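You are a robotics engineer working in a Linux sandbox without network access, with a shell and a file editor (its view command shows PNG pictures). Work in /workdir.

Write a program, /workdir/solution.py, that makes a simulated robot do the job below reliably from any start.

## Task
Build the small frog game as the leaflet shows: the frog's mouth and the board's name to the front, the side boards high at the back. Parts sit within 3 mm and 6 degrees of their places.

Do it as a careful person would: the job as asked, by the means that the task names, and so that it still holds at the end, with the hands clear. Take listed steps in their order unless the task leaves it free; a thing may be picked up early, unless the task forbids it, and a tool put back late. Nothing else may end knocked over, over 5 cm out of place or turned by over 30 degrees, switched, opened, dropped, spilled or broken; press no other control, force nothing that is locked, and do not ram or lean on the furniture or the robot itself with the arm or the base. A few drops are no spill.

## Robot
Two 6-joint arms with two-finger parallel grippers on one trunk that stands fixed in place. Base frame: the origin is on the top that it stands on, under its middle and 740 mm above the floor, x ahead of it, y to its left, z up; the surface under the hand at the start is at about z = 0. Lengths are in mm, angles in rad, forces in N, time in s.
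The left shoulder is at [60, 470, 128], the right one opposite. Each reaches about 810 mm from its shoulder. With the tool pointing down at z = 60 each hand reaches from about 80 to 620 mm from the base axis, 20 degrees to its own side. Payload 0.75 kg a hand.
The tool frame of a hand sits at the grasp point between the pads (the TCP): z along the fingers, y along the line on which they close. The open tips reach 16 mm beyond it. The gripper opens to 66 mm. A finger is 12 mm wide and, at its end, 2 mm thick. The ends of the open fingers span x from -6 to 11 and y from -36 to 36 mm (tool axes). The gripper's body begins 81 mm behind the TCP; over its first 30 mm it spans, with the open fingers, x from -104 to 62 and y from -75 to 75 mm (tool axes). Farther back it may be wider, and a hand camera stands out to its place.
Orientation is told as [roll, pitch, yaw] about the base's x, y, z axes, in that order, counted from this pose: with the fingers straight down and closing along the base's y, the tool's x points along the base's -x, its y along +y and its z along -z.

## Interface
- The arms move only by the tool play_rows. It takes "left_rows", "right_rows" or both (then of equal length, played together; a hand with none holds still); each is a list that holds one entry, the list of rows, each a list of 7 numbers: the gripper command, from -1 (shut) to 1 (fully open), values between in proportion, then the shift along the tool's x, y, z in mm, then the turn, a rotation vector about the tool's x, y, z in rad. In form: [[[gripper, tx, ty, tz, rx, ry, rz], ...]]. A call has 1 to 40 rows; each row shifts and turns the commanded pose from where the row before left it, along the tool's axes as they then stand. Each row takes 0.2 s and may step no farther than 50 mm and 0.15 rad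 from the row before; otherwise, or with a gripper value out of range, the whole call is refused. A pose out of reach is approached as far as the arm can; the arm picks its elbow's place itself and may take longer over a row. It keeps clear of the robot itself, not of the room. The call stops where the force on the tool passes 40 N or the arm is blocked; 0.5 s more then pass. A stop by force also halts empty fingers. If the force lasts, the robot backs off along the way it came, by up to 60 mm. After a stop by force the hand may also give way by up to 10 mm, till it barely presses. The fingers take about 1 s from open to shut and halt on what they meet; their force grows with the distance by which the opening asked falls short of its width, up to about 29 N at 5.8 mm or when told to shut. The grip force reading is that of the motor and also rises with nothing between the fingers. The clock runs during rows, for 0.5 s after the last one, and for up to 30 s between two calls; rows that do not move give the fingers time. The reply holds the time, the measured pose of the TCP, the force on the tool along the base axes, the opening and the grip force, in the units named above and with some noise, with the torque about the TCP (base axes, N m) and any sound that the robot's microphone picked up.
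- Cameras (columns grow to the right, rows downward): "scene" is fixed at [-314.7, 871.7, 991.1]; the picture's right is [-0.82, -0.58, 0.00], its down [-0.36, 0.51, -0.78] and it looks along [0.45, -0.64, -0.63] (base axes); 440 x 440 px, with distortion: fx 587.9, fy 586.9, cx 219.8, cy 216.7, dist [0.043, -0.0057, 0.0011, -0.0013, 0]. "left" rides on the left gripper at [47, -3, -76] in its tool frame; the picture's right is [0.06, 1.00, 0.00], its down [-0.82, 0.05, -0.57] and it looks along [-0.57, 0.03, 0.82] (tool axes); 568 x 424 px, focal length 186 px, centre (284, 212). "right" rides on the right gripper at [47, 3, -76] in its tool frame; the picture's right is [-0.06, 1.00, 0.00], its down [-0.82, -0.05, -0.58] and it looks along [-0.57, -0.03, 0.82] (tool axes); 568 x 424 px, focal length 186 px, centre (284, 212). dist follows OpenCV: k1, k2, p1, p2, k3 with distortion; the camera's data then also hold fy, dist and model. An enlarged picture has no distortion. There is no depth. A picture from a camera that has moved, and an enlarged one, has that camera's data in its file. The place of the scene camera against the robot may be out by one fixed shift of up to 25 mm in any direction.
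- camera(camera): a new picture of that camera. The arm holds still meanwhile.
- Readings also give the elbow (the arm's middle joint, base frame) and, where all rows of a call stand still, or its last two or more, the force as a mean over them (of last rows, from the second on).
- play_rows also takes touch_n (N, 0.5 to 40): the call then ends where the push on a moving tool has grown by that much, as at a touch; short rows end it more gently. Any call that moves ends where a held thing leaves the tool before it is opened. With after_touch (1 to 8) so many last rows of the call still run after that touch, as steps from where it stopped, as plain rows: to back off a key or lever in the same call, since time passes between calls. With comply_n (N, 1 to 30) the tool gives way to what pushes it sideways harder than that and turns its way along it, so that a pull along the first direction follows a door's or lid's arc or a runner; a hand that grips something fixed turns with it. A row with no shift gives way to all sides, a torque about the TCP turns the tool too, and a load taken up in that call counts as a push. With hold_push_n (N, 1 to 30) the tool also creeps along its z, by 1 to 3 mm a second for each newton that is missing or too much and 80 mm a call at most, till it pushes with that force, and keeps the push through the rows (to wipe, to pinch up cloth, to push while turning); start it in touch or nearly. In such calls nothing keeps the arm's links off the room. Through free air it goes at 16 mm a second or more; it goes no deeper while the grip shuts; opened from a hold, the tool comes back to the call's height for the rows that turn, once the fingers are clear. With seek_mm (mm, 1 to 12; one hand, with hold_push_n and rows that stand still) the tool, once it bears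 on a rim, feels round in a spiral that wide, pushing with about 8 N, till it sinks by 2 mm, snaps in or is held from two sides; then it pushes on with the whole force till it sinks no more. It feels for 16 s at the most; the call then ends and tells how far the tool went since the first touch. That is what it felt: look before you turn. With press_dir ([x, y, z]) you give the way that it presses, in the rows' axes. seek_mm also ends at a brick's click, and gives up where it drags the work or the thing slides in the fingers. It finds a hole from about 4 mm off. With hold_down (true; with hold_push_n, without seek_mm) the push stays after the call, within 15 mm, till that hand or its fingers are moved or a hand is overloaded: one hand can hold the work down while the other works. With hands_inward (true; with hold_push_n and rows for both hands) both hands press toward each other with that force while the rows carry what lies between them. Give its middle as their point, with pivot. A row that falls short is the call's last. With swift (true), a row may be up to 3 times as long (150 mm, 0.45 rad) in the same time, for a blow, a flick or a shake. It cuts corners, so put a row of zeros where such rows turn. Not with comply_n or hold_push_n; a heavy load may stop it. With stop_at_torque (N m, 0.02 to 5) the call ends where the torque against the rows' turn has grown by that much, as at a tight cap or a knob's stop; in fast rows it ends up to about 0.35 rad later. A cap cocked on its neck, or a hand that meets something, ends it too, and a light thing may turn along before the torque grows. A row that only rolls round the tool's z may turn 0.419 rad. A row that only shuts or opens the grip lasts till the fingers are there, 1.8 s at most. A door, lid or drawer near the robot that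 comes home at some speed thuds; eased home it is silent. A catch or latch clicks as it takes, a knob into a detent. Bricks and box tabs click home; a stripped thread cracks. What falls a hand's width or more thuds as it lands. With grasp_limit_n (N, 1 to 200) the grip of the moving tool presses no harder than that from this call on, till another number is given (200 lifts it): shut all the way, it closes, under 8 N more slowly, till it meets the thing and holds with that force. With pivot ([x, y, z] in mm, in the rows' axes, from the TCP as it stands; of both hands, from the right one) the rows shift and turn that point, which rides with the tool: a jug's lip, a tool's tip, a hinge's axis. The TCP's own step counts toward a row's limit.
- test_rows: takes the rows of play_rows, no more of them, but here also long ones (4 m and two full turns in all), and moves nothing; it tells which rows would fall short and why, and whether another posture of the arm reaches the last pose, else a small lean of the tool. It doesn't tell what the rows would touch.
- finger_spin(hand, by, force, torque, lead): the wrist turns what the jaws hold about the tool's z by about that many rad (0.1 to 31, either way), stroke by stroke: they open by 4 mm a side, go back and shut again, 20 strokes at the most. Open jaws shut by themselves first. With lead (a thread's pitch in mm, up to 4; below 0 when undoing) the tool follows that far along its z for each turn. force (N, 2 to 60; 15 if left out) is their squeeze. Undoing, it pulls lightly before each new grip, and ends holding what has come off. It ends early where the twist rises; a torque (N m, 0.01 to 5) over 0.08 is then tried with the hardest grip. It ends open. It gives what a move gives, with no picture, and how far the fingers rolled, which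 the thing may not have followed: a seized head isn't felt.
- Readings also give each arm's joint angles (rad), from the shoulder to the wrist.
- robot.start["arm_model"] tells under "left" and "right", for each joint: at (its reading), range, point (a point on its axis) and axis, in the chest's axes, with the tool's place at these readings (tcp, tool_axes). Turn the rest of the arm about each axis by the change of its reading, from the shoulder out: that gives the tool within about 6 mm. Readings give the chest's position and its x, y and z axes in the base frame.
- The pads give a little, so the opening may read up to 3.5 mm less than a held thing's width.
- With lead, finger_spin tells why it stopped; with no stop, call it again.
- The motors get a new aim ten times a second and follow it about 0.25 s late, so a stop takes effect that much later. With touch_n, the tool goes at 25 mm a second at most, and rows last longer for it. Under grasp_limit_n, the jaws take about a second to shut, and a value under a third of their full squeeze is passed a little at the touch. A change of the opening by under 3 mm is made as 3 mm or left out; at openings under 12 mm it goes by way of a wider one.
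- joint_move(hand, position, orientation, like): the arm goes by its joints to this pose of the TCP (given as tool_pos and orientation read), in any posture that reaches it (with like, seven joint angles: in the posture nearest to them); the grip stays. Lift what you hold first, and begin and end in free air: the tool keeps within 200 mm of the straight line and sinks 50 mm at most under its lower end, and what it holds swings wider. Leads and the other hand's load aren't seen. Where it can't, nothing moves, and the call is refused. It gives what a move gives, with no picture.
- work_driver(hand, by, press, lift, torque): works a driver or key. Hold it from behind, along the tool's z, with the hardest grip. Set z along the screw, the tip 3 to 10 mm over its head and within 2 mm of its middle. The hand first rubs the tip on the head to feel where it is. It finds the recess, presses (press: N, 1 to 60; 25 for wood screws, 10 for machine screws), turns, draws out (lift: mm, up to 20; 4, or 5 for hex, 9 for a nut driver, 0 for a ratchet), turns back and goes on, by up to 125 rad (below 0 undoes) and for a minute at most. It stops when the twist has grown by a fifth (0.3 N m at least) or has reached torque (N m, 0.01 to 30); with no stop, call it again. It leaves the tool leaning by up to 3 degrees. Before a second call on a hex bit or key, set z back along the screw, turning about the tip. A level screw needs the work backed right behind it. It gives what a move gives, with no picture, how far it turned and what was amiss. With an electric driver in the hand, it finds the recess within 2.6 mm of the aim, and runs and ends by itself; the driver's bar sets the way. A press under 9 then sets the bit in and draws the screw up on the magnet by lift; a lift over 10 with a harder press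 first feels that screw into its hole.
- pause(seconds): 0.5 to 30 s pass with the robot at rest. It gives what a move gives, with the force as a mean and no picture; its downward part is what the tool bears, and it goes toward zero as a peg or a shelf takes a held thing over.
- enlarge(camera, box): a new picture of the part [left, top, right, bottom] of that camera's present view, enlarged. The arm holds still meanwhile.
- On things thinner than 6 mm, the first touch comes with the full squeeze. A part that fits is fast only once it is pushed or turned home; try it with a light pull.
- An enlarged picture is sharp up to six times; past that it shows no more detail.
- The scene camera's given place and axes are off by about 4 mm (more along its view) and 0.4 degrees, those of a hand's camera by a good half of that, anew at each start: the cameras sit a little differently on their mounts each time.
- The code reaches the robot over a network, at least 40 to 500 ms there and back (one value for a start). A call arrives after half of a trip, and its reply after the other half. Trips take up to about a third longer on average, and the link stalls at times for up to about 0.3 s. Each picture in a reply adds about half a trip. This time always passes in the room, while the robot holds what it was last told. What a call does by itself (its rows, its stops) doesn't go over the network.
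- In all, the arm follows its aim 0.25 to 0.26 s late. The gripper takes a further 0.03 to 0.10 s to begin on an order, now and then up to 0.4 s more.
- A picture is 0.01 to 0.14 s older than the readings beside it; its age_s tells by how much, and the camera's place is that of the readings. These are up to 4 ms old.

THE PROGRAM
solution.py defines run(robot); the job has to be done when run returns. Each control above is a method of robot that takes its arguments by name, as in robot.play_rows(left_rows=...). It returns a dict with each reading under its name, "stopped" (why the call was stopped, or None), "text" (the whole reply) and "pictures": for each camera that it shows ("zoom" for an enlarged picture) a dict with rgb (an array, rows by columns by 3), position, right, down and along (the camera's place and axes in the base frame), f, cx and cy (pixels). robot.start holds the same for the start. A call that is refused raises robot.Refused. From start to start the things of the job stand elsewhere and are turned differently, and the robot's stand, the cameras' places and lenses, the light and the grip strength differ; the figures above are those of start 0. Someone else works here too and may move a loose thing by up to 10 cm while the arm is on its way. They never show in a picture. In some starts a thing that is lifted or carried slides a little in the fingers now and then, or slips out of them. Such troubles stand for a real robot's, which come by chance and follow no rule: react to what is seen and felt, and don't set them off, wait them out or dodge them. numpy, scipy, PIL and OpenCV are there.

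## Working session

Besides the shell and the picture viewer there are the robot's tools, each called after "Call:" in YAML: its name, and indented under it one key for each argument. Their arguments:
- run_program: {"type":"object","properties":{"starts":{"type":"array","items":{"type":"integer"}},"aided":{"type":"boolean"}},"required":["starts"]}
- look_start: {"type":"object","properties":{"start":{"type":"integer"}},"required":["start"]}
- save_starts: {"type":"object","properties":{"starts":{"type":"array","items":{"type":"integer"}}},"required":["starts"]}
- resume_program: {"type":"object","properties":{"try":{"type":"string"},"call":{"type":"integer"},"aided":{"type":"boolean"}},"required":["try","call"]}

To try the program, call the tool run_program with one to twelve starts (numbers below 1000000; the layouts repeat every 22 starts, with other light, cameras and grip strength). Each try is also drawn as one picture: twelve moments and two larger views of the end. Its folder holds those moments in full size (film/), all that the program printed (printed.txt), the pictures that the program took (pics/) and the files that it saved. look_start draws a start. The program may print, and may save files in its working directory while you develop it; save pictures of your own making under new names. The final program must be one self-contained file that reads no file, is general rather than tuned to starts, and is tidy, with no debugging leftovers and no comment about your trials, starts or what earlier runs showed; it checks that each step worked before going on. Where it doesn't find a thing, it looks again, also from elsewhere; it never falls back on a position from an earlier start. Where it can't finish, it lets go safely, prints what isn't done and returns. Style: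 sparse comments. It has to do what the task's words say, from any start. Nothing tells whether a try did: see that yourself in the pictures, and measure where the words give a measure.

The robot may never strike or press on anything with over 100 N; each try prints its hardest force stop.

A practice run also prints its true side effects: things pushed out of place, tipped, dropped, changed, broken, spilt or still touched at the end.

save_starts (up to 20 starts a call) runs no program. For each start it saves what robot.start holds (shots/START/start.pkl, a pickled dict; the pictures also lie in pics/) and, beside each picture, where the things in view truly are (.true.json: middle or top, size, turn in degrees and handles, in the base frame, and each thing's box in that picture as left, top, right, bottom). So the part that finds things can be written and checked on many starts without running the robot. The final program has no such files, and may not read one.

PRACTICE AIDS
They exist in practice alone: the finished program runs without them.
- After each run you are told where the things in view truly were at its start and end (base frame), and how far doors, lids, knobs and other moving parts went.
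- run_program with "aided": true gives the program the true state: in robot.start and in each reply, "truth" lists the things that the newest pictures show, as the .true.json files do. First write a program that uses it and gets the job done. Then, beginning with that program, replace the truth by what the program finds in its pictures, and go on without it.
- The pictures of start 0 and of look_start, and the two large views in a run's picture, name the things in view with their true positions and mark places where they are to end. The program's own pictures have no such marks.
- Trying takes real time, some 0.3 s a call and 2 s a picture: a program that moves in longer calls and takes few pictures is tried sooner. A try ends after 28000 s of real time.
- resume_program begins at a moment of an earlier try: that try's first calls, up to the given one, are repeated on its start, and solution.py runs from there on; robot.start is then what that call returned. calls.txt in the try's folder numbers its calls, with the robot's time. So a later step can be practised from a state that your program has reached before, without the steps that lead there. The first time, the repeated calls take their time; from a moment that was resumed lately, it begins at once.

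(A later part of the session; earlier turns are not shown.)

```bash
cd /workdir; cat src/a_geometry.py src/b_shapes.py src/c_models.py
```

```text
"""Builds the small frog game with two arms, guided by the hand cameras."""
import functools
import itertools
import re

import cv2
import numpy as np
from scipy.sparse.csgraph import dijkstra
from scipy.spatial import ConvexHull
from scipy.spatial.transform import Rotation

DEG = np.pi / 180
EX, EY, EZ = np.eye(3)
DOWN = np.diag([-1.0, 1.0, -1.0])


# ---------------------------------------------------------------- geometry

def turn(vector):
    return cv2.Rodrigues(np.array(vector, float))[0]


def turn_vector(R):
    return Rotation.from_matrix(R[:3, :3]).as_rotvec()


def pose(R=None, p=(0, 0, 0)):
    T = np.eye(4)
    if R is not None:
        T[:3, :3] = R
    T[:3, 3] = p
    return T


def flat(x, y, z=0.0, yaw=0.0):
    return pose(turn(EZ * yaw), (x, y, z))


def inverse(T):
    return pose(T[:3, :3].T, -T[:3, :3].T @ T[:3, 3])


def apply(T, points):
    return np.asarray(points, float) @ T[:3, :3].T + T[:3, 3]


def shifted(T, offset):
    return pose(T[:3, :3], T[:3, 3] + offset)


def backed(T, distance):
    return shifted(T, -distance * T[:3, 2])


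def step(v):
    return pose(turn(v[3:]), v[:3])


def difference(A, B):
    D = inverse(A) @ B
    return np.concatenate([D[:3, 3], turn_vector(D)])


def near(A, B, distance, angle):
    return np.linalg.norm(A[:3, 3] - B[:3, 3]) < distance and np.sum(A[:3, :3] * B[:3, :3]) > 1 + 2 * np.cos(angle)


def pivoted(T, R, point):
    return pose(R, point - R @ point) @ T


def adjoint(T):
    """Carries a small step in the frame T over to the frame that T is given in."""
    R = T[:3, :3]
    return np.block([[R, np.cross(T[:3, 3], R.T).T], [np.zeros((3, 3)), R]])


def spread(*sigma):
    return np.diag(np.square(sigma))


def unit(v):
    return v / np.maximum(np.linalg.norm(v, axis=-1, keepdims=True), 1e-9)


def yaw_of(T):
    return np.arctan2(T[1, 0] - T[0, 1], T[0, 0] + T[1, 1])


def lean_of(T):
    return np.arccos(np.clip(T[2, 2], -1, 1))


# ------------------------------------------------------------------ shapes

class Shape:
    """A body made of convex solids, with sample points on its edges and on the rims of its holes.
    A pale one shows only by its outline, and is lighter and less green than what is round it."""

    def __init__(self, solids, holes=(), spacing=2.0, pale=False):
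        self.solids, self.pale = [np.array(s, float) for s in solids], pale
        self.corners = np.vstack(self.solids)
        hulls = [ConvexHull(s) for s in self.solids]
        planes = [np.unique(np.round(h.equations, 5), axis=0) for h in hulls]
        self.planes = np.vstack(planes)
        self.first = np.cumsum([0] + [len(p) for p in planes[:-1]])
        rows = []
        for hull in hulls:
            for i, neighbours in enumerate(hull.neighbors):
                for k, j in enumerate(neighbours):
                    n1, n2 = hull.equations[[i, j], :3]
                    if i < j and n1 @ n2 < 0.9999:
                        a, b = hull.points[np.delete(hull.simplices[i], k)]
                        rows += self._along(a, b, n1, n2, spacing)
        rows = np.array(rows)
        P, n1, n2 = rows[:, :3], rows[:, 6:9], rows[:, 9:12]
        rows = list(rows[(self.distance(P + 0.3 * n1 - 0.05 * n2) > 0) & (self.distance(P + 0.3 * n2 - 0.05 * n1) > 0)])
        count = len(rows)
        for x, y, z, r, depth in holes:
            rim = ring(x, y, z, r, 24)
            for a, b in zip(rim, np.roll(rim, -1, axis=0)):
                wall = unit([x, y, z] - (a + b) / 2)
                rows += self._along(a, b, wall, EZ, spacing / 2)
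                rows += self._along(a - depth * EZ, b - depth * EZ, wall, -EZ, spacing / 2, depth, 2 * r)
        rows = np.array(rows)
        self.P, self.tangent, self.n1, self.n2 = (rows[:, k:k + 3] for k in (0, 3, 6, 9))
        self.depth, self.bore = rows[:, 12], rows[:, 13]
        self.sharp = (np.arange(len(rows)) < count) & (np.sum(self.n1 * self.n2, axis=1) < 0.75) & (not pale)
        self.middle = (self.corners.min(0) + self.corners.max(0)) / 2
        self.radius = np.linalg.norm(self.corners - self.middle, axis=1).max()
        self.skin = np.vstack([self.corners, self.P])

    @staticmethod
    def _along(a, b, n1, n2, spacing, depth=0, bore=1):
        n = max(1, round(np.linalg.norm((b - a) / spacing)))
        return [[*(a + (b - a) * (i + 0.5) / n), *unit(b - a), *n1, *n2, depth, bore] for i in range(n)]

    def distance(self, points):
        """A lower bound of the points' distance; negative inside."""
        d = points @ self.planes[:, :3].T + self.planes[:, 3]
        return np.maximum.reduceat(d, self.first, axis=1).min(axis=1)

    def hides(self, points, eye, margin=-0.15):
        start = (points @ self.planes[:, :3].T + self.planes[:, 3] - margin).astype(np.float32)
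        rate = (self.planes[:, :3] @ eye + self.planes[:, 3] - margin).astype(np.float32) - start
        t = -start / np.where(np.abs(rate) < 1e-6, 1e-6, rate)
        enter = np.maximum.reduceat(np.where(rate <= -1e-6, t, 0), self.first, axis=1)
        leave = np.minimum.reduceat(np.where(rate > -1e-6, t, 1), self.first, axis=1)
        return (np.maximum(enter, 0) < np.minimum(leave, 1)).any(axis=1)


class Room:
    """The table and a set of obstacles, each a shape with its pose."""

    def __init__(self, items):
        self.items = [(shape, inverse(T), apply(T, shape.skin)) for shape, T in items]
        self.low = np.array([skin.min(0) for _, _, skin in self.items])
        self.high = np.array([skin.max(0) for _, _, skin in self.items])

    def distance(self, points):
        return np.min([shape.distance(apply(into, points)) for shape, into, _ in self.items], axis=0)

    def clearance(self, shape, T, least=30.0, table=True):
        points, back = apply(T, shape.skin), inverse(T)
        low, high = points.min(0), points.max(0)
        least = min(least, low[2]) if table else least
        near = max(least, 0)
        for i in np.flatnonzero(((self.low < high + near) & (self.high > low - near)).all(axis=1)):
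            other, into, skin = self.items[i]
            least = min(least, other.distance(apply(into, points)).min(), shape.distance(apply(back, skin)).min())
        return least


def block(xs, ys, zs):
    return np.array(list(itertools.product(xs, ys, zs)), float)


def ring(x, y, z, r, n=16):
    a = np.arange(n) * 2 * np.pi / n
    return np.stack([x + r * np.cos(a), y + r * np.sin(a), np.full(n, z)], axis=1)


def drum(x, y, zs, r, n=8):
    return np.vstack([ring(x, y, z, r, n) for z in zs])


def slab(outline, half):
    """An outline in x and z, drawn out along y."""
    return np.array([(x, y, z) for x, z in outline for y in (-half, half)], float)


def egg(centre, radii, pitch=0.0):
    ball = np.vstack([ring(0, 0, np.sin(a), np.cos(a), 16) for a in np.linspace(-1.2, 1.2, 7)] + [EZ, -EZ])
    return apply(pose(turn(EX * pitch), centre), ball * radii)


def around(solids, count):
    return [apply(flat(0, 0, 0, 2 * np.pi * k / count), s) for k in range(count) for s in solids]


# ------------------------------------------------------------------- parts
# Each part's origin is the middle of its underside; the box's is the middle of its top, its front toward -y.

BOX_TOP = 70.0
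HOLES = [(s * 92, y) for s in (1, -1) for y in (75, 15, -60)] + [(0, 80), (0, -65)]
CORNERS = [(sx * 143, sy * 118) for sy in (1, -1) for sx in (1, -1)]
PINS = [(s * x, y) for s in (1, -1) for x, y in ((31, 12), (39, -65), (66, -60), (118, -60))]
FINGER_MIDDLE = 2.5
# A tint weighs a pixel's lightness, redness and yellowness; the two figures are where it begins and is full.
GREEN, RED = ((0, -1, 0), 0.13, 0.3), ((0, 1, 0), 0.28, 0.48)
YELLOW, BLACK = ((0, 0.5, 1), 0.15, 0.4), ((-1, 0, -1), 0.3, 0.7)


class Grasp:
    """The tool's pose T in a part's frame, the part's width there and the opening to come with."""

    def __init__(self, T, width, opening, cost=0.0, firm=True):
        self.T, self.width, self.opening, self.cost, self.firm = T, width, opening, cost, firm


def pinch(place, width, opening, cost=0.0, tip=0.0, firm=True, tilts=(0, 15, -15, 28, -28, 40, -40)):
    """The grasps that close along the y of place, with the point of the pads that is tip mm past the TCP on it.
    One that isn't firm will only do for moving a part to where it can be taken better."""
    return [Grasp(place @ flat(0, 0, 0, flip) @ pose(turn(EY * tilt * DEG) @ DOWN) @ flat(-FINGER_MIDDLE, 0, -tip),
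                  width, opening, cost + (tilt / 30) ** 2, firm) for flip in (0, np.pi) for tilt in tilts]


class Kind:
    """shape is fitted to pictures, bulk is kept clear of; depth is how far above its seat the part engages,
    play is the axis about which the seat lets it turn, and twists are the grasps to turn it with.
    sides are the directions in which it may come to lie, and handles the places and widths to take it by then."""

    def __init__(self, name, shape, bulk=None, tint=None, turns=1, depth=0.0, holds=(), play=np.zeros(3), twists=(),
                 sides=(), handles=()):
        self.name, self.shape, self.tint, self.turns, self.depth, self.play = name, shape, tint, turns, depth, play
        self.rests, self.handles = [np.eye(4)] + [self.laid(unit(np.array(side))) for side in sides], handles
        self.bulk = Shape(shape.solids if bulk is None else bulk, spacing=9)
        self.ends = np.array([(x, 0, 0) for x in (shape.corners[:, 0].min(), shape.corners[:, 0].max())])
        palm = Room([(PALM, np.eye(4))])
        self.grasps = [g for hold in holds for g in hold if palm.clearance(self.bulk, inverse(g.T), table=False) > 6]
        self.twists = twists or self.grasps

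    def laid(self, direction, short=0.0):
        """Its pose on the floor when tipped till this direction points down, or till it's that short of it."""
        axis = unit(np.cross(direction, -EZ) + 1e-6 * EX)
        T = pivoted(np.eye(4), turn(axis * max(np.arccos(-direction[2]) - short, 0)), self.shape.middle)
        return shifted(T, -apply(T, self.shape.corners)[:, 2].min() * EZ)

    def rescues(self, T):
        """The grasps for a part that lies at T; they cost by how far they leave it from upright."""
        floor, grasps = apply(T, self.shape.corners)[:, 2].min(), []
        for place, width in self.handles:
            middle, line = (T @ place)[:3, 3], (T @ place)[:3, 1]
            x = unit(np.cross(line, EZ))
            level = pose(np.column_stack([x, line, np.cross(x, line)]), middle)
            for g in pinch(level, width, min(width + 22, 66), tip=8, tilts=(0, 20, -20, 36, -36, 44, -44, 50, -50)):
                gripper = hand(g.opening)
                lift = max(floor + 3.5 - apply(g.T, gripper.corners)[:, 2].min(), 0)
                tool = inverse(T) @ shifted(g.T, lift * EZ)
                if abs(line[2]) < 0.5 and lift < 8 and Room([(gripper, tool)]).clearance(self.shape, np.eye(4), 1, False) > 0:
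                    grasps.append(Grasp(tool, width, g.opening, 20 * lean_of(self.laid(tool[:3, 2], SET_TILT)), False))
        return grasps


SET_TILT = 42 * DEG
PALM_SOLIDS = [block((-34, 34), (-75, 75), (-77, -112)), block((-34, 34), (-34, 34), (-112, -230)),
               block((-114, -34), (-28, 28), (-96, -146)), block((34, 64), (-12, 12), (-80, -95))]
PALM = Shape(PALM_SOLIDS, spacing=14)
LINK = Shape([block((-32, 32), (-32, 32), (-25, 310))], spacing=25)
FOOT = Shape([drum(0, 0, (0, 22), 102), drum(0, 0, (22, 80), 70), drum(0, 0, (80, 175), 55)], spacing=20)
KEEP_OUT = Shape([drum(0, 0, (0, 84), 114, 24)], spacing=12)
POLE = Shape([drum(0, 0, (0, 38), 52), drum(0, 0, (38, 80), 37),
              np.vstack([ring(0, 0, 70, 21, 8), ring(-175, 0, 570, 21, 8)])], spacing=20)
BEYOND = Shape([block((150, 1200), (580, 1200), (0, 900))], spacing=2000)


@functools.cache
def hand(width, camera=True):
    finger = np.vstack([block((-4, 10), (0, 2.5), (16,)), block((-29, 27), (2, 25), (-60, -77))])
    knuckle = np.vstack([block((0, 22), (2, 20), (-40,)), block((0, 33), (2, 25), (-52, -70))])
    return Shape([(s + (0, width / 2, 0)) * (1, side, 1) for s in (finger, knuckle) for side in (1, -1)]
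                 + PALM_SOLIDS[:3 + camera], spacing=12)


def make_box():
    tenon = np.vstack([block((-4.8, 4.8), (-4.8, 4.8), (0, 16)), block((-3.8, 3.8), (-3.8, 3.8), (18,))])
    tenons = [tenon + (x, y, 0) for x, y in CORNERS]
    top = Shape([block((-160.1, 160.1), (-135.1, 135.1), (-10, 0))] + tenons,
                [(x, y, 0, 16.7, 10) for x, y in HOLES], spacing=5, pale=True)
    pins = [drum(x, y, (0, 8), 3, 4) for x, y in PINS]
    return Kind("box", top, [block((-160, 160), (-135, 135), (-BOX_TOP, 0))] + tenons + pins)


def make_frog():
    plate = block((-39, 39), (-24, 24), (0, 5.8))
    tongue = drum(0, 0, (34, 34.2), 1, 20) * (15.5, 13.9, 1) + (0, -16.8, 0)
    solids = [plate, egg((0, 2, 23.7), (20.1, 25.2, 17.2), -0.49), tongue,
              egg((0, -17.9, 30), (18.4, 16, 5)), egg((0, -8.8, 47), (19.1, 18.8, 6.4), -0.73)]
    for s in (1, -1):
        solids += [egg((s * 11, -6.8, 55.1), (5, 5, 5)), egg((s * 18.1, 10.8, 14.6), (6.5, 13.9, 10.3), -0.32)]
    body = np.vstack([block((-24, 24), (-22, 26), (6, 24)), block((-19, 19), (-34,), (30,)),
                      block((-17, 17), (-25, 0), (61,))])
    return Kind("frog", Shape(solids, [(s * 31, 0, 5.8, 3.6, 5.8) for s in (1, -1)]), [plate, body], GREEN,
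                depth=11.5, holds=[pinch(flat(0, -11, 17, np.pi / 2), 38, 66, tip=12)],
                sides=[(0, 77, 64), (0, -95, -31), (91, 0, 42), (-91, 0, 42), (46, -83, 31), (-46, -83, 31)],
                handles=[(flat(0, -6, 28, np.pi / 2), 38), (flat(31, 0, 3), 48), (flat(-31, 0, 3), 48)])


def make_stand():
    plate = block((-46, 46), (-23, 23), (0, 5.8))
    upright = [block((25.1, 30.9), (-10.9, 10.9), (5, 29.4))]
    for s in (1, -1):
        upright.append(np.vstack([block((25.1, 30.9), (s * 3.75, s * 10.9), (29.4, 38.2)),
                                  block((25.1, 30.9), (s * 7, s * 10.9), (42.7,))]))
    holes = [(0, 0, 5.8, 17.1, 5.8), (39, 0, 5.8, 3.6, 5.8), (-39, 0, 5.8, 3.6, 5.8)]
    holds = [pinch(flat(x, 0, z, np.pi / 2), 6, 30, cost) for x in (28, -28) for z, cost in ((28, 0), (36, 2))]
    holds += [pinch(flat(x, 0, 24), 22, 46, 4, tip=9, firm=False) for x in (28, -28)]
    return Kind("mill stand", Shape([plate] + around(upright, 2), holes),
                [plate] + around([block((25, 31), (-11, 11), (5, 43))], 2), BLACK, turns=2, depth=11.5, holds=holds,
                sides=[(0, 95, 31), (93, 0, 38), (0, 0, 1)],
                handles=[(flat(x, 0, 24, np.pi / 2), 6) for x in (28, -28)] + [(flat(x, 0, 3), 46) for x in (0, 30, -30)])


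def make_wheel():
    axle = drum(0, 0, (-35.7, 35.7), 2.9, 14)[:, [2, 0, 1]] + (0, 0, 15)
    paddles = block((-22.9, 22.9), (-19.9, 19.9), (-1.1, 1.1))
    shape = Shape([axle] + [apply(pose(turn(EX * s * np.pi / 4), (0, 0, 15)), paddles) for s in (1, -1)])
    holds = [pinch(flat(0, 0, 22), 30, 52)]
    holds += [pinch(pose(turn(EX * a), (0, 0, 15)) @ flat(0, 0, 13), 2.2, 22, 4, tip=9, firm=False) for a in (0.785, -0.785)]
    return Kind("paddle wheel", shape, [block((-23, 23), (-15, 15), (0, 30)), block((-36, 36), (-3, 3), (12, 18))],
                YELLOW, turns=2, depth=25, holds=holds, play=EX, twists=pinch(flat(0, 0, 11), 30, 44))


def make_bridge():
    a = np.linspace(0, np.pi, 13)
    arch = [slab([(r * np.cos(t), 18 + r * np.sin(t)) for t in a[i:i + 2] for r in (17.6, 20.5)], 9) for i in range(12)]
    leg = [block((17.6, 20.5), (-9, 9), (0, 18)), block((17.6, 33), (-9, 9), (0, 5.8))]
    shape = Shape(arch + around(leg, 2), [(s * 26, 0, 5.8, 3.6, 5.8) for s in (1, -1)])
    hoop = slab([(s * x, z) for s in (1, -1) for x, z in ((20.5, 0), (20.5, 27), (9, 38.5))], 9)
    holds = [pinch(flat(0, 0, 28), 18, 42), pinch(flat(0, 0, 36), 18, 42, 2),
             pinch(flat(0, 0, 18, np.pi / 2), 41, 56, 4, tip=11, firm=False)]
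    holds += [pinch(flat(x, 0, 23), 18, 32, 4, tip=9, firm=False) for x in (18, -18)]
    return Kind("bridge", shape, [block((-33, 33), (-9, 9), (0, 6)), hoop], BLACK, turns=2, depth=11.5, holds=holds,
                sides=[(0, 1, 0), (83, 0, 56)],
                handles=[(flat(0, 0, 19, np.pi / 2), 41)] + [(flat(x, 0, 19, a), width) for x in (19, -19)
                                                             for a, width in ((0, 18), (np.pi / 2, 3))])


def make_post():
    pillar = np.vstack([block((3.7, 13), (3.7, 13), (20, 66)), block((5.7, 13), (5.7, 13), (70,))])
    core = np.vstack([block((-8, 8), (-8, 8), (20, 66)), block((-6, 6), (-6, 6), (70,))])
    foot = [block((5.5, 8), (-8, 8), (0, 20)), block((5.5, 13), (3.7, 13), (0, 20)), block((3.7, 13), (5.5, 13), (0, 20))]
    holds = [pinch(flat(0, 0, 0, a) @ flat(x, 0, z), 26, 50, cost) for a in (0, np.pi / 2)
             for x, z, cost in ((0, 44, 0), (0, 56, 1.5), (15, 70, 25), (-15, 70, 25))]
    return Kind("post", Shape(around([pillar, *foot], 4) + [core]), [block((-13, 13), (-13, 13), (0, 70))], YELLOW,
                turns=4, depth=18, holds=holds, play=EZ, sides=[(1, 0, 0), (0, 0, 1)],
                handles=[(flat(0, 0, z, a), 26) for z in (44, 20) for a in (0, np.pi / 2)])


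def make_board(name, tint, top, balance, coarse=1):
    xs, zs = np.transpose(top)
    foot = [(xs[0], 0), (xs[-1], 0)]
    holds = [pinch(flat(balance + d, 0, np.interp(balance + d, xs, zs) - deep), 6, 30, (d / 45) ** 2 + cost)
             for d in (0, 30, -30, 55, -55, 80, -80) for deep, cost in ((23, 0), (12, 2))]
    return Kind(name, Shape([slab(foot + top, 2.9)], spacing=np.array([4, 4, 1.6])), [slab(foot + top[::coarse], 3)], tint,
                depth=70, holds=holds, sides=[(0, 16, -99), (0, -16, -99), (0, 1, 0), (0, -1, 0)])


BOX, FROG, STAND, WHEEL, BRIDGE, POST = make_box(), make_frog(), make_stand(), make_wheel(), make_bridge(), make_post()
NAME = make_board("name board", GREEN, [(134 * u, 108 - 41.5 * u * u) for u in np.linspace(-1, 1, 25)], 0, coarse=4)
SIDE = make_board("side board", RED, [(-109, 35.5), (80, 67.7), (109, 67.7)], 12)
BOARDS = (NAME, SIDE)
MARKS = Shape([drum(x, y, (-1, 0), 20) for x, y in HOLES] + [drum(x, y, (0, 20), 9) for x, y in CORNERS], spacing=40)
HOLDER = Kind("board holder", Shape([block((-60, 60), (-62, 62), (0, 20))], spacing=4))
LEAFLET = Kind("leaflet", Shape([np.array([(x, y, z) for x in (-210, 210)
                                           for y, z in ((-96, 0), (38, 265), (96, 0))])], spacing=12))

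# The leaflet's steps, each with its seats in the box's frame.
STEPS = [(FROG, [flat(0, 12)]), (STAND, [flat(0, -65)]), (WHEEL, [flat(0, -65, 17.3)]),
         (BRIDGE, [flat(x, -60) for x in (92, -92)]), (POST, [flat(x, y) for x, y in CORNERS]),
         (NAME, [flat(0, 118)]), (SIDE, [flat(x, 0, 0, np.pi / 2) for x in (143, -143)])]
```

```bash
cd /workdir; cat src/d_vision.py src/e_arm.py
```

```text
# ------------------------------------------------------------------ vision

PAD = 28
TONES = np.float32([[1 / 3, 2, 0.75], [1 / 3, -2, 0.75], [1 / 3, 0, -1.5]])
HUES = np.float32([[1 / 3, 1, 0], [1 / 3, -1, 1], [1 / 3, 0, -1]])


class View:
    """A picture with its focal length, its centre and its camera's pose T; with a tint, only its edges count."""

    def __init__(self, rgb, f, centre, T, tint=None):
        self.rgb, self.f, self.centre, self.T, self.tint = rgb, f, centre, T, tint
        self.size = np.array(rgb.shape[1::-1])
        self.soft = cv2.GaussianBlur(rgb.astype(np.float32), (0, 0), 0.7) + 14
        self.tones = np.log(self.soft) @ TONES
        self.gate = np.ones(rgb.shape[:2], np.float32) if tint is None else cv2.dilate(self.likeness(tint), np.ones((5, 5)))
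        self.maps = {}

    @staticmethod
    def of(picture):
        axes = np.array([picture["right"], picture["down"], picture["along"]]).T
        return View(np.asarray(picture["rgb"]), picture["f"], np.array([picture["cx"], picture["cy"]]) - 0.5,
                    pose(turn(turn_vector(axes)), picture["position"]))

    def hues(self):
        """Lightness and yellowness against the surroundings, and redness against grey wood."""
        hues = np.log(self.soft) @ HUES
        small = np.clip((cv2.resize(hues, (71, 53), interpolation=cv2.INTER_AREA) + (-2, 0, 1)) * 64, 0, 255)
        ground = cv2.resize(cv2.medianBlur(small.astype(np.uint8), 19), tuple(self.size)) / 64 - (-2, 0, 1)
        return (hues - ground * (1, 0, 1) - (0, 0.17, 0)).astype(np.float32)

    def likeness(self, tint):
        weights, low, high = tint
        return np.clip((self.hues @ np.float32(weights) - low) / (high - low), 0, 1)

    def fill(self, kind, T, others):
        """How much of what shows of the part at T has its tint."""
        inside = self.silhouette(kind.shape, T) > 0
        pixels = np.argwhere(inside)[::7, ::-1]
        depth = apply(inverse(self.T) @ T, kind.shape.middle)[2] - min(kind.shape.radius, 30)
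        u, v = pixels[self.sees(self.T[:3, 3] + self.rays(pixels) * depth, others)].T
        return self.likeness(kind.tint)[v, u].sum() / (len(u) + 1)

    def of_kind(self, kind):
        if kind in BOARDS and kind not in self.maps:
            self.maps[kind] = View(self.rgb, self.f, self.centre, self.T, kind.tint)
        return self.maps.get(kind, self)

    def coarse(self, point, grain):
        """The picture shrunk till a pixel is about that many mm wide at the point."""
        n = int(np.clip(grain * self.f / np.linalg.norm(point - self.T[:3, 3]), 1, 4))
        w, h = self.size // n
        rgb = cv2.resize(self.rgb[:h * n, :w * n], (w, h), interpolation=cv2.INTER_AREA)
        return self if n == 1 else View(rgb, self.f / n, (self.centre + 0.5) / n - 0.5, self.T, self.tint)

    def project(self, points):
        P = apply(inverse(self.T), points)
        z = np.maximum(P[..., 2:], 1e-3)
        return P[..., :2] / z * self.f + self.centre

    def rays(self, pixels):
        xy = (np.asarray(pixels, float) - self.centre) / self.f
        return np.concatenate([xy, np.ones_like(xy[..., :1])], axis=-1) @ self.T[:3, :3].T

    def onto(self, pixels, z):
        d = self.rays(pixels)
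        return self.T[:3, 3] + d * (z - self.T[2, 3]) / np.minimum(d[..., 2:], -1e-3)

    def inside(self, pixels, border=2):
        return ((pixels > border) & (pixels < self.size - 1 - border)).all(axis=-1)

    def sees(self, points, others, border=2):
        ok = self.inside(self.project(points), border)
        for shape, T, margin in others:
            back, index = inverse(T), np.flatnonzero(ok)
            if len(index):
                ok[index] = ~shape.hides(apply(back, points[index]), apply(back, self.T[:3, 3]), margin)
        return ok

    def edge_maps(self, cell):
        """Edge strength in eight directions, on a grid of that many pixels."""
        if cell not in self.maps:
            small = cv2.resize(self.tones, None, fx=1 / cell, fy=1 / cell, interpolation=cv2.INTER_AREA)
            gx, gy = (cv2.Sobel(small, cv2.CV_32F, *d) / 4 for d in ((1, 0), (0, 1)))
            across = [np.linalg.norm(gx * np.cos(a) + gy * np.sin(a), axis=2) for a in np.arange(8) * np.pi / 8]
            clear = [np.maximum(across[k] - across[k - 4], 0) for k in range(8)]
            gate = cv2.resize(self.gate, None, fx=1 / cell, fy=1 / cell, interpolation=cv2.INTER_AREA)
            self.maps[cell] = [np.pad(cv2.GaussianBlur(gate * c / (c + 0.15), (0, 0), 0.8), PAD) for c in clear]
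        return self.maps[cell]

    def silhouette(self, shape, T):
        mask = np.zeros(self.size[::-1], np.uint8)
        for solid in shape.solids:
            if apply(inverse(self.T) @ T, solid)[:, 2].min() > 1:
                uv = np.clip(self.project(apply(T, solid)), -20000, 20000)
                cv2.fillConvexPoly(mask, cv2.convexHull(np.round(uv * 8).astype(np.int32)), 1, shift=3)
        return mask


def sample(image, pixels):
    uv = np.ascontiguousarray(pixels, np.float32)
    return cv2.remap(image, uv[..., 0], uv[..., 1], cv2.INTER_LINEAR, borderMode=cv2.BORDER_REPLICATE)


def visible_edges(view, shape, T, others=()):
    """Indices of the edge samples in plain sight. others: (shape, pose, margin) of what may hide them."""
    eye = apply(inverse(T), view.T[:3, 3])
    sight = unit(eye - shape.P)
    f1, f2 = np.sum(sight * shape.n1, axis=1), np.sum(sight * shape.n2, axis=1)
    ok = (-f1 * f2 > shape.depth / shape.bore * (1 - f2 ** 2)) | (shape.sharp & (np.minimum(f1, f2) > 0.1))
    ok &= view.inside(view.project(apply(T, shape.P))) & (np.abs(np.sum(sight * shape.tangent, axis=1)) < 0.97)
    index = np.flatnonzero(ok)
    P = shape.P + sight * (shape.depth / np.maximum(np.abs(f2), 0.05))[:, None]
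    for other, where, margin in [(shape, T, -0.15), *others]:
        if len(index):
            local = inverse(where) @ T
            index = index[~other.hides(apply(local, P[index]), apply(local, eye), margin)]
    return index


def edge_frames(view, shape, T, index):
    P = shape.P[index]
    uv = view.project(apply(T, P))
    along = unit(view.project(apply(T, P + 0.1 * shape.tangent[index])) - uv)
    normal = along[:, ::-1] * [1, -1]
    outward = view.project(apply(T, P + 0.1 * (shape.n1[index] + shape.n2[index]))) - uv
    return uv, along, np.where(np.sum(normal * outward, axis=1, keepdims=True) < 0, -normal, normal)


def edge_profiles(view, uv, along, normal, reach, pale):
    """The colour change across each edge and its scatter along it, at offsets of -reach to reach pixels."""
    line = uv[:, None] + normal[:, None] * np.arange(-reach - 1, reach + 2)[None, :, None]
    rgb = np.array([sample(view.soft, line + along[:, None] * s) for s in (-2.4, -1.2, 0, 1.2, 2.4)])
    change = ((rgb[:, :, 2:] - rgb[:, :, :-2]) / rgb.mean(axis=(0, 2), keepdims=True)) @ TONES
    strength = np.linalg.norm(change.mean(axis=0), axis=2) * sample(view.gate, line[:, 1:-1])
    if pale:
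        strength *= np.clip(2 - 10 * change.mean(axis=0) @ (1, 1, 0), 0, 1)
    return strength, np.sqrt(change.var(axis=0).sum(axis=2))


def find_edges(view, uv, along, normal, reach, pale=False):
    strength, scatter = edge_profiles(view, uv, along, normal, reach + 1, pale)
    mid, low, high = strength[:, 1:-1], strength[:, :-2], strength[:, 2:]
    grain = np.median(scatter, axis=1, keepdims=True)
    clear = np.maximum(mid - 0.02 - grain - 0.5 * scatter[:, 1:-1], 0)
    offsets = np.arange(-reach, reach + 1)
    merit = np.where((mid >= low) & (mid > high), clear / (clear + 0.2), 0) * np.exp(-0.7 * (offsets / reach) ** 2)
    rows, best = np.arange(len(uv)), merit.argmax(axis=1)
    a, b, c = low[rows, best], mid[rows, best], high[rows, best]
    offset = offsets[best] + np.clip(0.5 * (a - c) / np.minimum(a - 2 * b + c, -1e-6), -0.5, 0.5)
    return offset, np.where(merit[rows, best] > 0, np.minimum(clear[rows, best] / 0.1, 1), 0)


class Fit:
    """A pose, the share of the visible edge samples that were found there, their count and the covariance."""

    def __init__(self, T, share=0.0, count=0, cov=None):
        self.T, self.share, self.count, self.cov = T, share, count, cov
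        self.merit = share * count ** 0.3


def refine(views, shape, T, doubt, others, reaches, prior):
    """Moves the shape till its edges lie on those of the pictures; doubt is the prior's covariance."""
    weight = np.linalg.inv(doubt)
    for reach in reaches:
        found = []
        for view, hiding in zip(views, others):
            index = visible_edges(view, shape, T, hiding)
            if len(index):
                uv, along, normal = edge_frames(view, shape, T, index)
                offset, trust = find_edges(view, uv, along, normal, reach, shape.pale)
                found.append((view, shape.P[index], normal, uv + normal * offset[:, None], trust))
        if not found:
            return Fit(T)
        for scale in reach * np.array([0.6, 0.4, 0.3, 0.25]):
            H, g, good, count = weight.copy(), weight @ difference(T, prior), 0, 0
            for view, P, normal, goal, trust in found:
                C = inverse(view.T) @ T
                Q = apply(C, P)
                xy = Q[:, :2] / Q[:, 2:]
                error = np.sum((goal - view.centre - xy * view.f) * normal, axis=1)
                pull = np.column_stack([normal, -np.sum(normal * xy, axis=1)]) * view.f / Q[:, 2:] @ C[:3, :3]
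                J = np.hstack([pull, np.cross(P, pull)])
                w = trust / (1 + (error / scale) ** 2 / 2) ** 2 / (2 * scale) ** 2
                H += J.T @ (J * w[:, None])
                g += J.T @ (w * error)
                good += np.sum(np.minimum(2 * trust, 1) * (np.abs(error) < 1.2))
                count += len(P)
            T = T @ step(np.linalg.solve(H, g))
    return Fit(T, good / count, count, np.linalg.inv(H))


def best_shifts(view, shape, T, others, reach, keep=3):
    """The shifts in the picture, of up to reach pixels, that lay most of the shape's edges on edges."""
    index = visible_edges(view, shape, T, others)
    if len(index) < 10:
        return []
    index = index[::1 + len(index) // 200]
    uv, _, normal = edge_frames(view, shape, T, index)
    cell = max(1, round(reach / 16))
    maps = view.edge_maps(cell)
    n = int(np.ceil(reach / cell))
    turns = np.round(np.arctan2(normal[:, 1], normal[:, 0]) / np.pi * 8).astype(int) % 8
    score = np.zeros((2 * n + 1, 2 * n + 1), np.float32)
    for (u, v), k in zip(np.round((uv + 0.5) / cell - 0.5).astype(int) + PAD, turns):
        score += maps[k][v - n:v + n + 1, u - n:u + n + 1]
    peaks = np.argwhere(score >= cv2.dilate(score, np.ones((5, 5))))
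    peaks = sorted(peaks, key=lambda p: -score[tuple(p)])[:keep]
    return [(score[tuple(p)] / (len(uv) + 15), uv.mean(axis=0), (p[::-1] - n) * cell) for p in peaks]


def search(views, shape, guesses, doubt, others, reach, keep=4, grain=0.7):
    """Tries each guess at shifts of up to reach mm in the first view, and refines the best, coarsely at first."""
    middle = apply(guesses[0], shape.middle)
    rough = [view.coarse(middle, grain) for view in views]
    eye, trials = rough[0].T[:3, 3], []
    pixels = max(3, reach * rough[0].f / np.linalg.norm(middle - eye))
    for T in guesses:
        for score, uv, shift in best_shifts(rough[0], shape, T, others[0], pixels):
            R = turn(np.cross(unit(rough[0].rays(uv)), unit(rough[0].rays(uv + shift))))
            trials.append((score, pose(R, eye - R @ eye) @ T, T))
    trials.sort(key=lambda t: -t[0])
    fits = [(refine(rough, shape, T, doubt, others, (6, 4, 3, 2), prior), prior) for _, T, prior in trials[:keep]]
    fits.sort(key=lambda f: -f[0].merit)
    fits = [refine(views, shape, fit.T, doubt, others, (3, 2, 2), prior) for fit, prior in fits[:1 + keep // 3]]
    return max(fits, key=lambda f: f.merit, default=Fit(guesses[0]))

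# -------------------------------------------------------------------- arms

UPPER_ARM, ELBOW_BEND, FOREARM, HAND = 305.85, 0.1959, 300.0, 199.8
JOINT_LOW = np.array([-2.95, -1.7, 0.42, -2.9, 0.3, -2.95])
JOINT_HIGH = np.array([2.95, 1.17, 3.0, 2.9, 2.13, 2.95])
FULL_OPEN = 66.0


class Trouble(Exception):
    pass


class Stopped(Trouble):
    pass


class Unreachable(Trouble):
    pass


def links(shoulder, q):
    R = turn(EZ * q[0])
    upper = pose(R @ turn(EY * (q[1] + ELBOW_BEND)), shoulder)
    return upper, pose(R @ turn(EY * (q[1] + q[2])), apply(upper, EZ * UPPER_ARM))


def forward(shoulder, q):
    fore = links(shoulder, q)[1]
    R = fore[:3, :3] @ turn(EZ * q[3]) @ turn(EY * q[4]) @ turn(EZ * q[5])
    return pose(R, apply(fore, EZ * FOREARM) + R[:, 2] * HAND)


def joints(shoulder, T):
    """The joint angles for a pose of the tool; past its reach the arm is stretched."""
    w = T[:3, 3] - T[:3, 2] * HAND - shoulder
    c = min(max((w @ w - UPPER_ARM ** 2 - FOREARM ** 2) / (2 * UPPER_ARM * FOREARM), -1), 1)
    bend = np.arccos(c)
    lift = np.arctan2(np.hypot(w[0], w[1]), w[2]) - np.arctan2(FOREARM * np.sin(bend), UPPER_ARM + FOREARM * c)
    swing = np.arctan2(w[1], w[0])
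    M = (turn(EZ * swing) @ turn(EY * (lift + bend))).T @ T[:3, :3]
    return np.array([swing, lift - ELBOW_BEND, bend + ELBOW_BEND, np.arctan2(M[1, 2], M[0, 2]),
                     np.arctan2(np.hypot(M[0, 2], M[1, 2]), M[2, 2]), np.arctan2(M[2, 1], -M[2, 0])])


def shortfall(reply):
    return max(map(float, re.findall(r"short by (\d+)", reply["text"])), default=0)


def eased(n):
    t = np.arange(1, n + 1) / n
    return t if n < 4 else 0.5 * t + 0.25 * (1 - np.cos(np.pi * t))


def line(A, B, pace):
    d = difference(A, B)
    n = int(max(np.linalg.norm(d[:3]) / pace, np.linalg.norm(d[3:]) / 0.06)) + 1
    return [A @ step(d * t) for t in eased(n)]


class Friction:
    """Tracks, for each joint, how far the command must lead: a sag plus a play in the direction of travel."""

    def __init__(self):
        self.state = np.array([[0, 0, 10, 0, -15, 0], [5, 11, 5, 2, 2, 4]]).T * 1e-3
        self.cov = np.array([spread(10e-3, 0.2 * play) for play in self.state[:, 1]])
        self.noise = np.array([1.2, 1.5, 2.5, 2.5, 3.5, 2]) * 1e-3

    def lead(self, way):
        return self.state[:, 0] + self.state[:, 1] * way

    def unsettle(self, amount):
        self.cov[:, 0, 0] += amount ** 2

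    def learn(self, lead, way):
        if np.abs(lead).max() > 0.12:
            return
        for j in np.flatnonzero(way):
            h = np.array([1, way[j]])
            gain = self.cov[j] @ h / (h @ self.cov[j] @ h + self.noise[j] ** 2)
            self.state[j] += gain * (lead[j] - h @ self.state[j])
            self.cov[j] -= np.outer(gain, h @ self.cov[j])
        self.state = np.clip(self.state, (-0.08, 0), (0.08, 0.025))


class Arm:
    """An arm and its camera. Its poses are true ones: the readings, corrected by what calibration has found."""

    # Joint offsets, the camera's seat, the shoulder's seat, the bending of shoulder and elbow, and a local rest.
    UNKNOWN = np.array([0.02] * 3 + [0.04] * 3 + [1.8] * 3 + [0.004] * 3 + [2] * 3 + [0.004] * 4
                       + [0.45] * 3 + [0.002] * 3)

    def __init__(self, robot, side):
        self.robot, self.side = robot, side
        start = robot.start
        self.shoulder = np.add(start["chest position"], start["arm_model"][side]["point"][1])
        self.keep_out = Room([(KEEP_OUT, flat(*self.shoulder[:2]))])
        self.error = np.zeros(len(self.UNKNOWN))
        self.friction = Friction()
        self.opening = FULL_OPEN
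        self.take(start)
        self.first_view = View.of(start["pictures"][side])
        self.mount = inverse(self.read) @ self.first_view.T
        self.command = pose(DOWN, self.read[:3, 3])
        self.home = pose(DOWN, (*(self.shoulder[:2] + (230, 0)), 270))

    def take(self, reply):
        R = Rotation.from_euler("xyz", reply[self.side + "_orientation"]).as_matrix() @ DOWN
        self.read = pose(R, reply[self.side + "_tool_pos"])
        self.width = reply[self.side + "_grip_width"]

    @property
    def q(self):
        return joints(self.shoulder, self.read)

    @property
    def T(self):
        return self.true_pose(self.q, self.error)

    def true_pose(self, q, error):
        upper, fore = np.sin(q[1] + ELBOW_BEND), np.sin(q[1] + q[2])
        bending = [0, error[17] * (upper + 0.7 * fore), error[18] * fore, 0, 0, 0]
        seat = pose(turn([error[15], error[16], 0]), self.shoulder + error[12:15])
        return seat @ forward(np.zeros(3), q + error[:6] + bending) @ step(error[19:])

    def lens(self, error=None):
        return self.mount @ step((self.error if error is None else error)[6:12])

    def solve(self, T):
        goal = joints(self.shoulder, T)
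        q = goal - self.error[:6]
        for _ in range(2):
            q = q + (goal - joints(self.shoulder, self.true_pose(q, self.error)) + np.pi) % (2 * np.pi) - np.pi
        return q

    def slack(self, T):
        """The least room to a joint's end, in rad; negative when out of reach."""
        q = joints(self.shoulder, T)
        return min((q - JOINT_LOW).min(), (JOINT_HIGH - q).min())

    def leeway(self, T, gripper):
        """The hand's distance from the zone round its foot that the robot, going by its readings, keeps it out of."""
        if self.keep_out.clearance(gripper, T, 40, table=False) == 40:
            return 40
        return self.keep_out.clearance(gripper, forward(self.shoulder, self.solve(T)), 40, table=False)

    def bodies(self, T=None, width=None):
        T = self.T if T is None else T
        upper, fore = links(self.shoulder, joints(self.shoulder, T))
        return [(hand(2 * round((self.width if width is None else width) / 2)), T), (LINK, fore), (LINK, upper)]

    def in_view(self):
        """The hand as it hides things from its own camera."""
        return hand(2 * round(self.width / 2), False), self.T, 1

    def rows(self, commands):
        rows, last = [], self.command
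        grip = float(np.clip(2 * self.opening / FULL_OPEN - 1, -1, 1))
        for T in commands:
            d = difference(last, T)
            n = int(max(np.linalg.norm(d[:3]) / 48, np.linalg.norm(d[3:]) / 0.145)) + 1
            for k in range(n):
                rows.append([grip, *map(float, turn(d[3:] * k / n).T @ d[:3] / n), *map(float, d[3:] / n)])
            last = T
        return rows

    def reaches(self, T):
        """Tells whether the robot's own rule for keeping clear of itself lets the tool go straight to T."""
        rows = self.rows([forward(self.shoulder, self.solve(T))])
        return shortfall(self.robot.test_rows(**{self.side + "_rows": [rows[:40]]})) < 3

    def play(self, commands):
        """Tells whether the last command was in reach."""
        rows = self.rows(commands)
        for i in range(0, len(rows), 40):
            reply = self.robot.play_rows(**{self.side + "_rows": [rows[i:i + 40]]})
            self.take(reply)
            if reply["stopped"]:
                self.command = self.read
                self.friction.unsettle(0.01)
                raise Stopped(reply["stopped"])
        self.command = commands[-1]
        return shortfall(reply) < 1

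    def follow(self, poses, free=True):
        """Takes the tool through these poses, one a row; free tells that it touches nothing."""
        last = start = self.q
        way, commands = np.zeros(6), []
        for T in poses:
            q = self.solve(T)
            moved = np.abs(q - last) > 0.001
            way, last = np.where(moved, np.sign(q - last), way), np.where(moved, q, last)
            commands.append(forward(self.shoulder, q + self.friction.lead(way)))
        if self.play(commands) and free:
            self.friction.unsettle(0.0012 + 0.008 * min(np.abs(last - start).max(), 1))
            self.friction.learn(joints(self.shoulder, self.command) - self.q, way)

    def line(self, T, pace=12.0, free=True):
        self.follow(line(self.T, T, pace), free)

    def settle(self, T, tolerance, points=((0, 0, 0),), tries=5):
        """Corrects till these points of the tool's frame are that near their places; tells how near they came."""
        for left in range(tries, -1, -1):
            off = apply(T, points) - apply(self.T, points)
            miss = max(np.hypot(off[:, 0], off[:, 1]).max(), np.abs(off[:, 2]).max() / 2.5,
                       np.abs(difference(self.T, T)[3:]).max() * 50)
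            if miss < tolerance or not left:
                return miss
            self.follow(line(self.T, T, 6) + [T])

    def relax(self):
        self.play([forward(self.shoulder, self.q + self.friction.lead(0))] * 2)

    def grip(self, opening):
        self.opening = opening
        self.play([self.command])

    def look(self, box=None):
        if box is None:
            view = View.of(self.robot.camera(camera=self.side)["pictures"][self.side])
        else:
            view = View.of(self.robot.enlarge(camera=self.side, box=[float(v) for v in box])["pictures"]["zoom"])
        self.read = view.T @ inverse(self.mount)
        view.T = self.T @ self.lens()
        return view

    def look_at(self, points, border):
        """A picture enlarged on these points, with a border of that many mm."""
        whole = self.first_view
        P = apply(inverse(self.T @ self.lens()), points)
        depth = np.maximum(P[:, 2:], 20)
        uv = np.clip(P[:, :2] / depth * whole.f + whole.centre, 0, whole.size)
        part = np.clip(((np.ptp(uv, axis=0) + 2 * border * whole.f / depth.mean()) / whole.size).max(), 1 / 4, 1)
        corner = np.clip((uv.min(0) + uv.max(0) - whole.size * part) / 2, 0, whole.size * (1 - part))
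        return self.look() if part > 0.9 else self.look([*corner, *(corner + whole.size * part)])


class Calibration:
    """A Kalman filter over the box's place and both arms' unknowns, fed with sightings of the box."""

    def __init__(self, arms):
        self.columns = {arm: 3 + i * len(Arm.UNKNOWN) + np.arange(len(Arm.UNKNOWN)) for i, arm in enumerate(arms)}
        self.place = np.zeros(3)
        self.cov = spread(1, 1, 1, *np.tile(Arm.UNKNOWN, len(arms)))

    @property
    def T(self):
        return flat(self.place[0], self.place[1], BOX_TOP, self.place[2])

    def forget(self, columns, sigma):
        self.cov[columns], self.cov[:, columns] = 0, 0
        self.cov[np.ix_(columns, columns)] = spread(*sigma)

    def put_box(self, T):
        self.place = np.array([T[0, 3], T[1, 3], yaw_of(T)])
        self.forget([0, 1, 2], (20, 20, 0.1))

    def nudge_box(self):
        self.cov[:3, :3] += spread(0.4, 0.4, 0.002)

    def leave(self, arm):
        arm.error[-6:] = 0
        self.forget(self.columns[arm][-6:], Arm.UNKNOWN[-6:])

    def linearise(self, arm, seen):
        """The sighting's departure from what is expected, and how that hangs on the unknowns."""
        q = arm.q

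        def departure(x):
            camera = arm.true_pose(q, x[3:]) @ arm.lens(x[3:])
            return difference(inverse(camera) @ flat(x[0], x[1], BOX_TOP, x[2]), seen)

        x = np.concatenate([self.place, arm.error])
        off, J = departure(x), np.zeros((6, len(self.cov)))
        for column, dx in zip([0, 1, 2, *self.columns[arm]], np.eye(len(x)) * 1e-5):
            J[:, column] = (off - departure(x + dx)) / 1e-5
        return off, J

    def doubt(self, arm):
        """The covariance of the box's pose as this arm's camera would see it."""
        _, J = self.linearise(arm, inverse(arm.T @ arm.lens()) @ self.T)
        return J @ self.cov @ J.T

    def update(self, arm, seen, cov):
        """seen: the box in the camera's frame. Tells whether it agrees with the earlier sightings."""
        off, J = self.linearise(arm, seen)
        S = J @ self.cov @ J.T + 2 * cov + spread(0.15, 0.15, 0.15, 0.0007, 0.0007, 0.0007)
        if off @ np.linalg.solve(S, off) > 60:
            return False
        gain = self.cov @ J.T @ np.linalg.inv(S)
        change = gain @ off
        self.cov -= gain @ S @ gain.T
        self.place += change[:3]
        for each, columns in self.columns.items():
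            each.error += change[columns]
        return True
```

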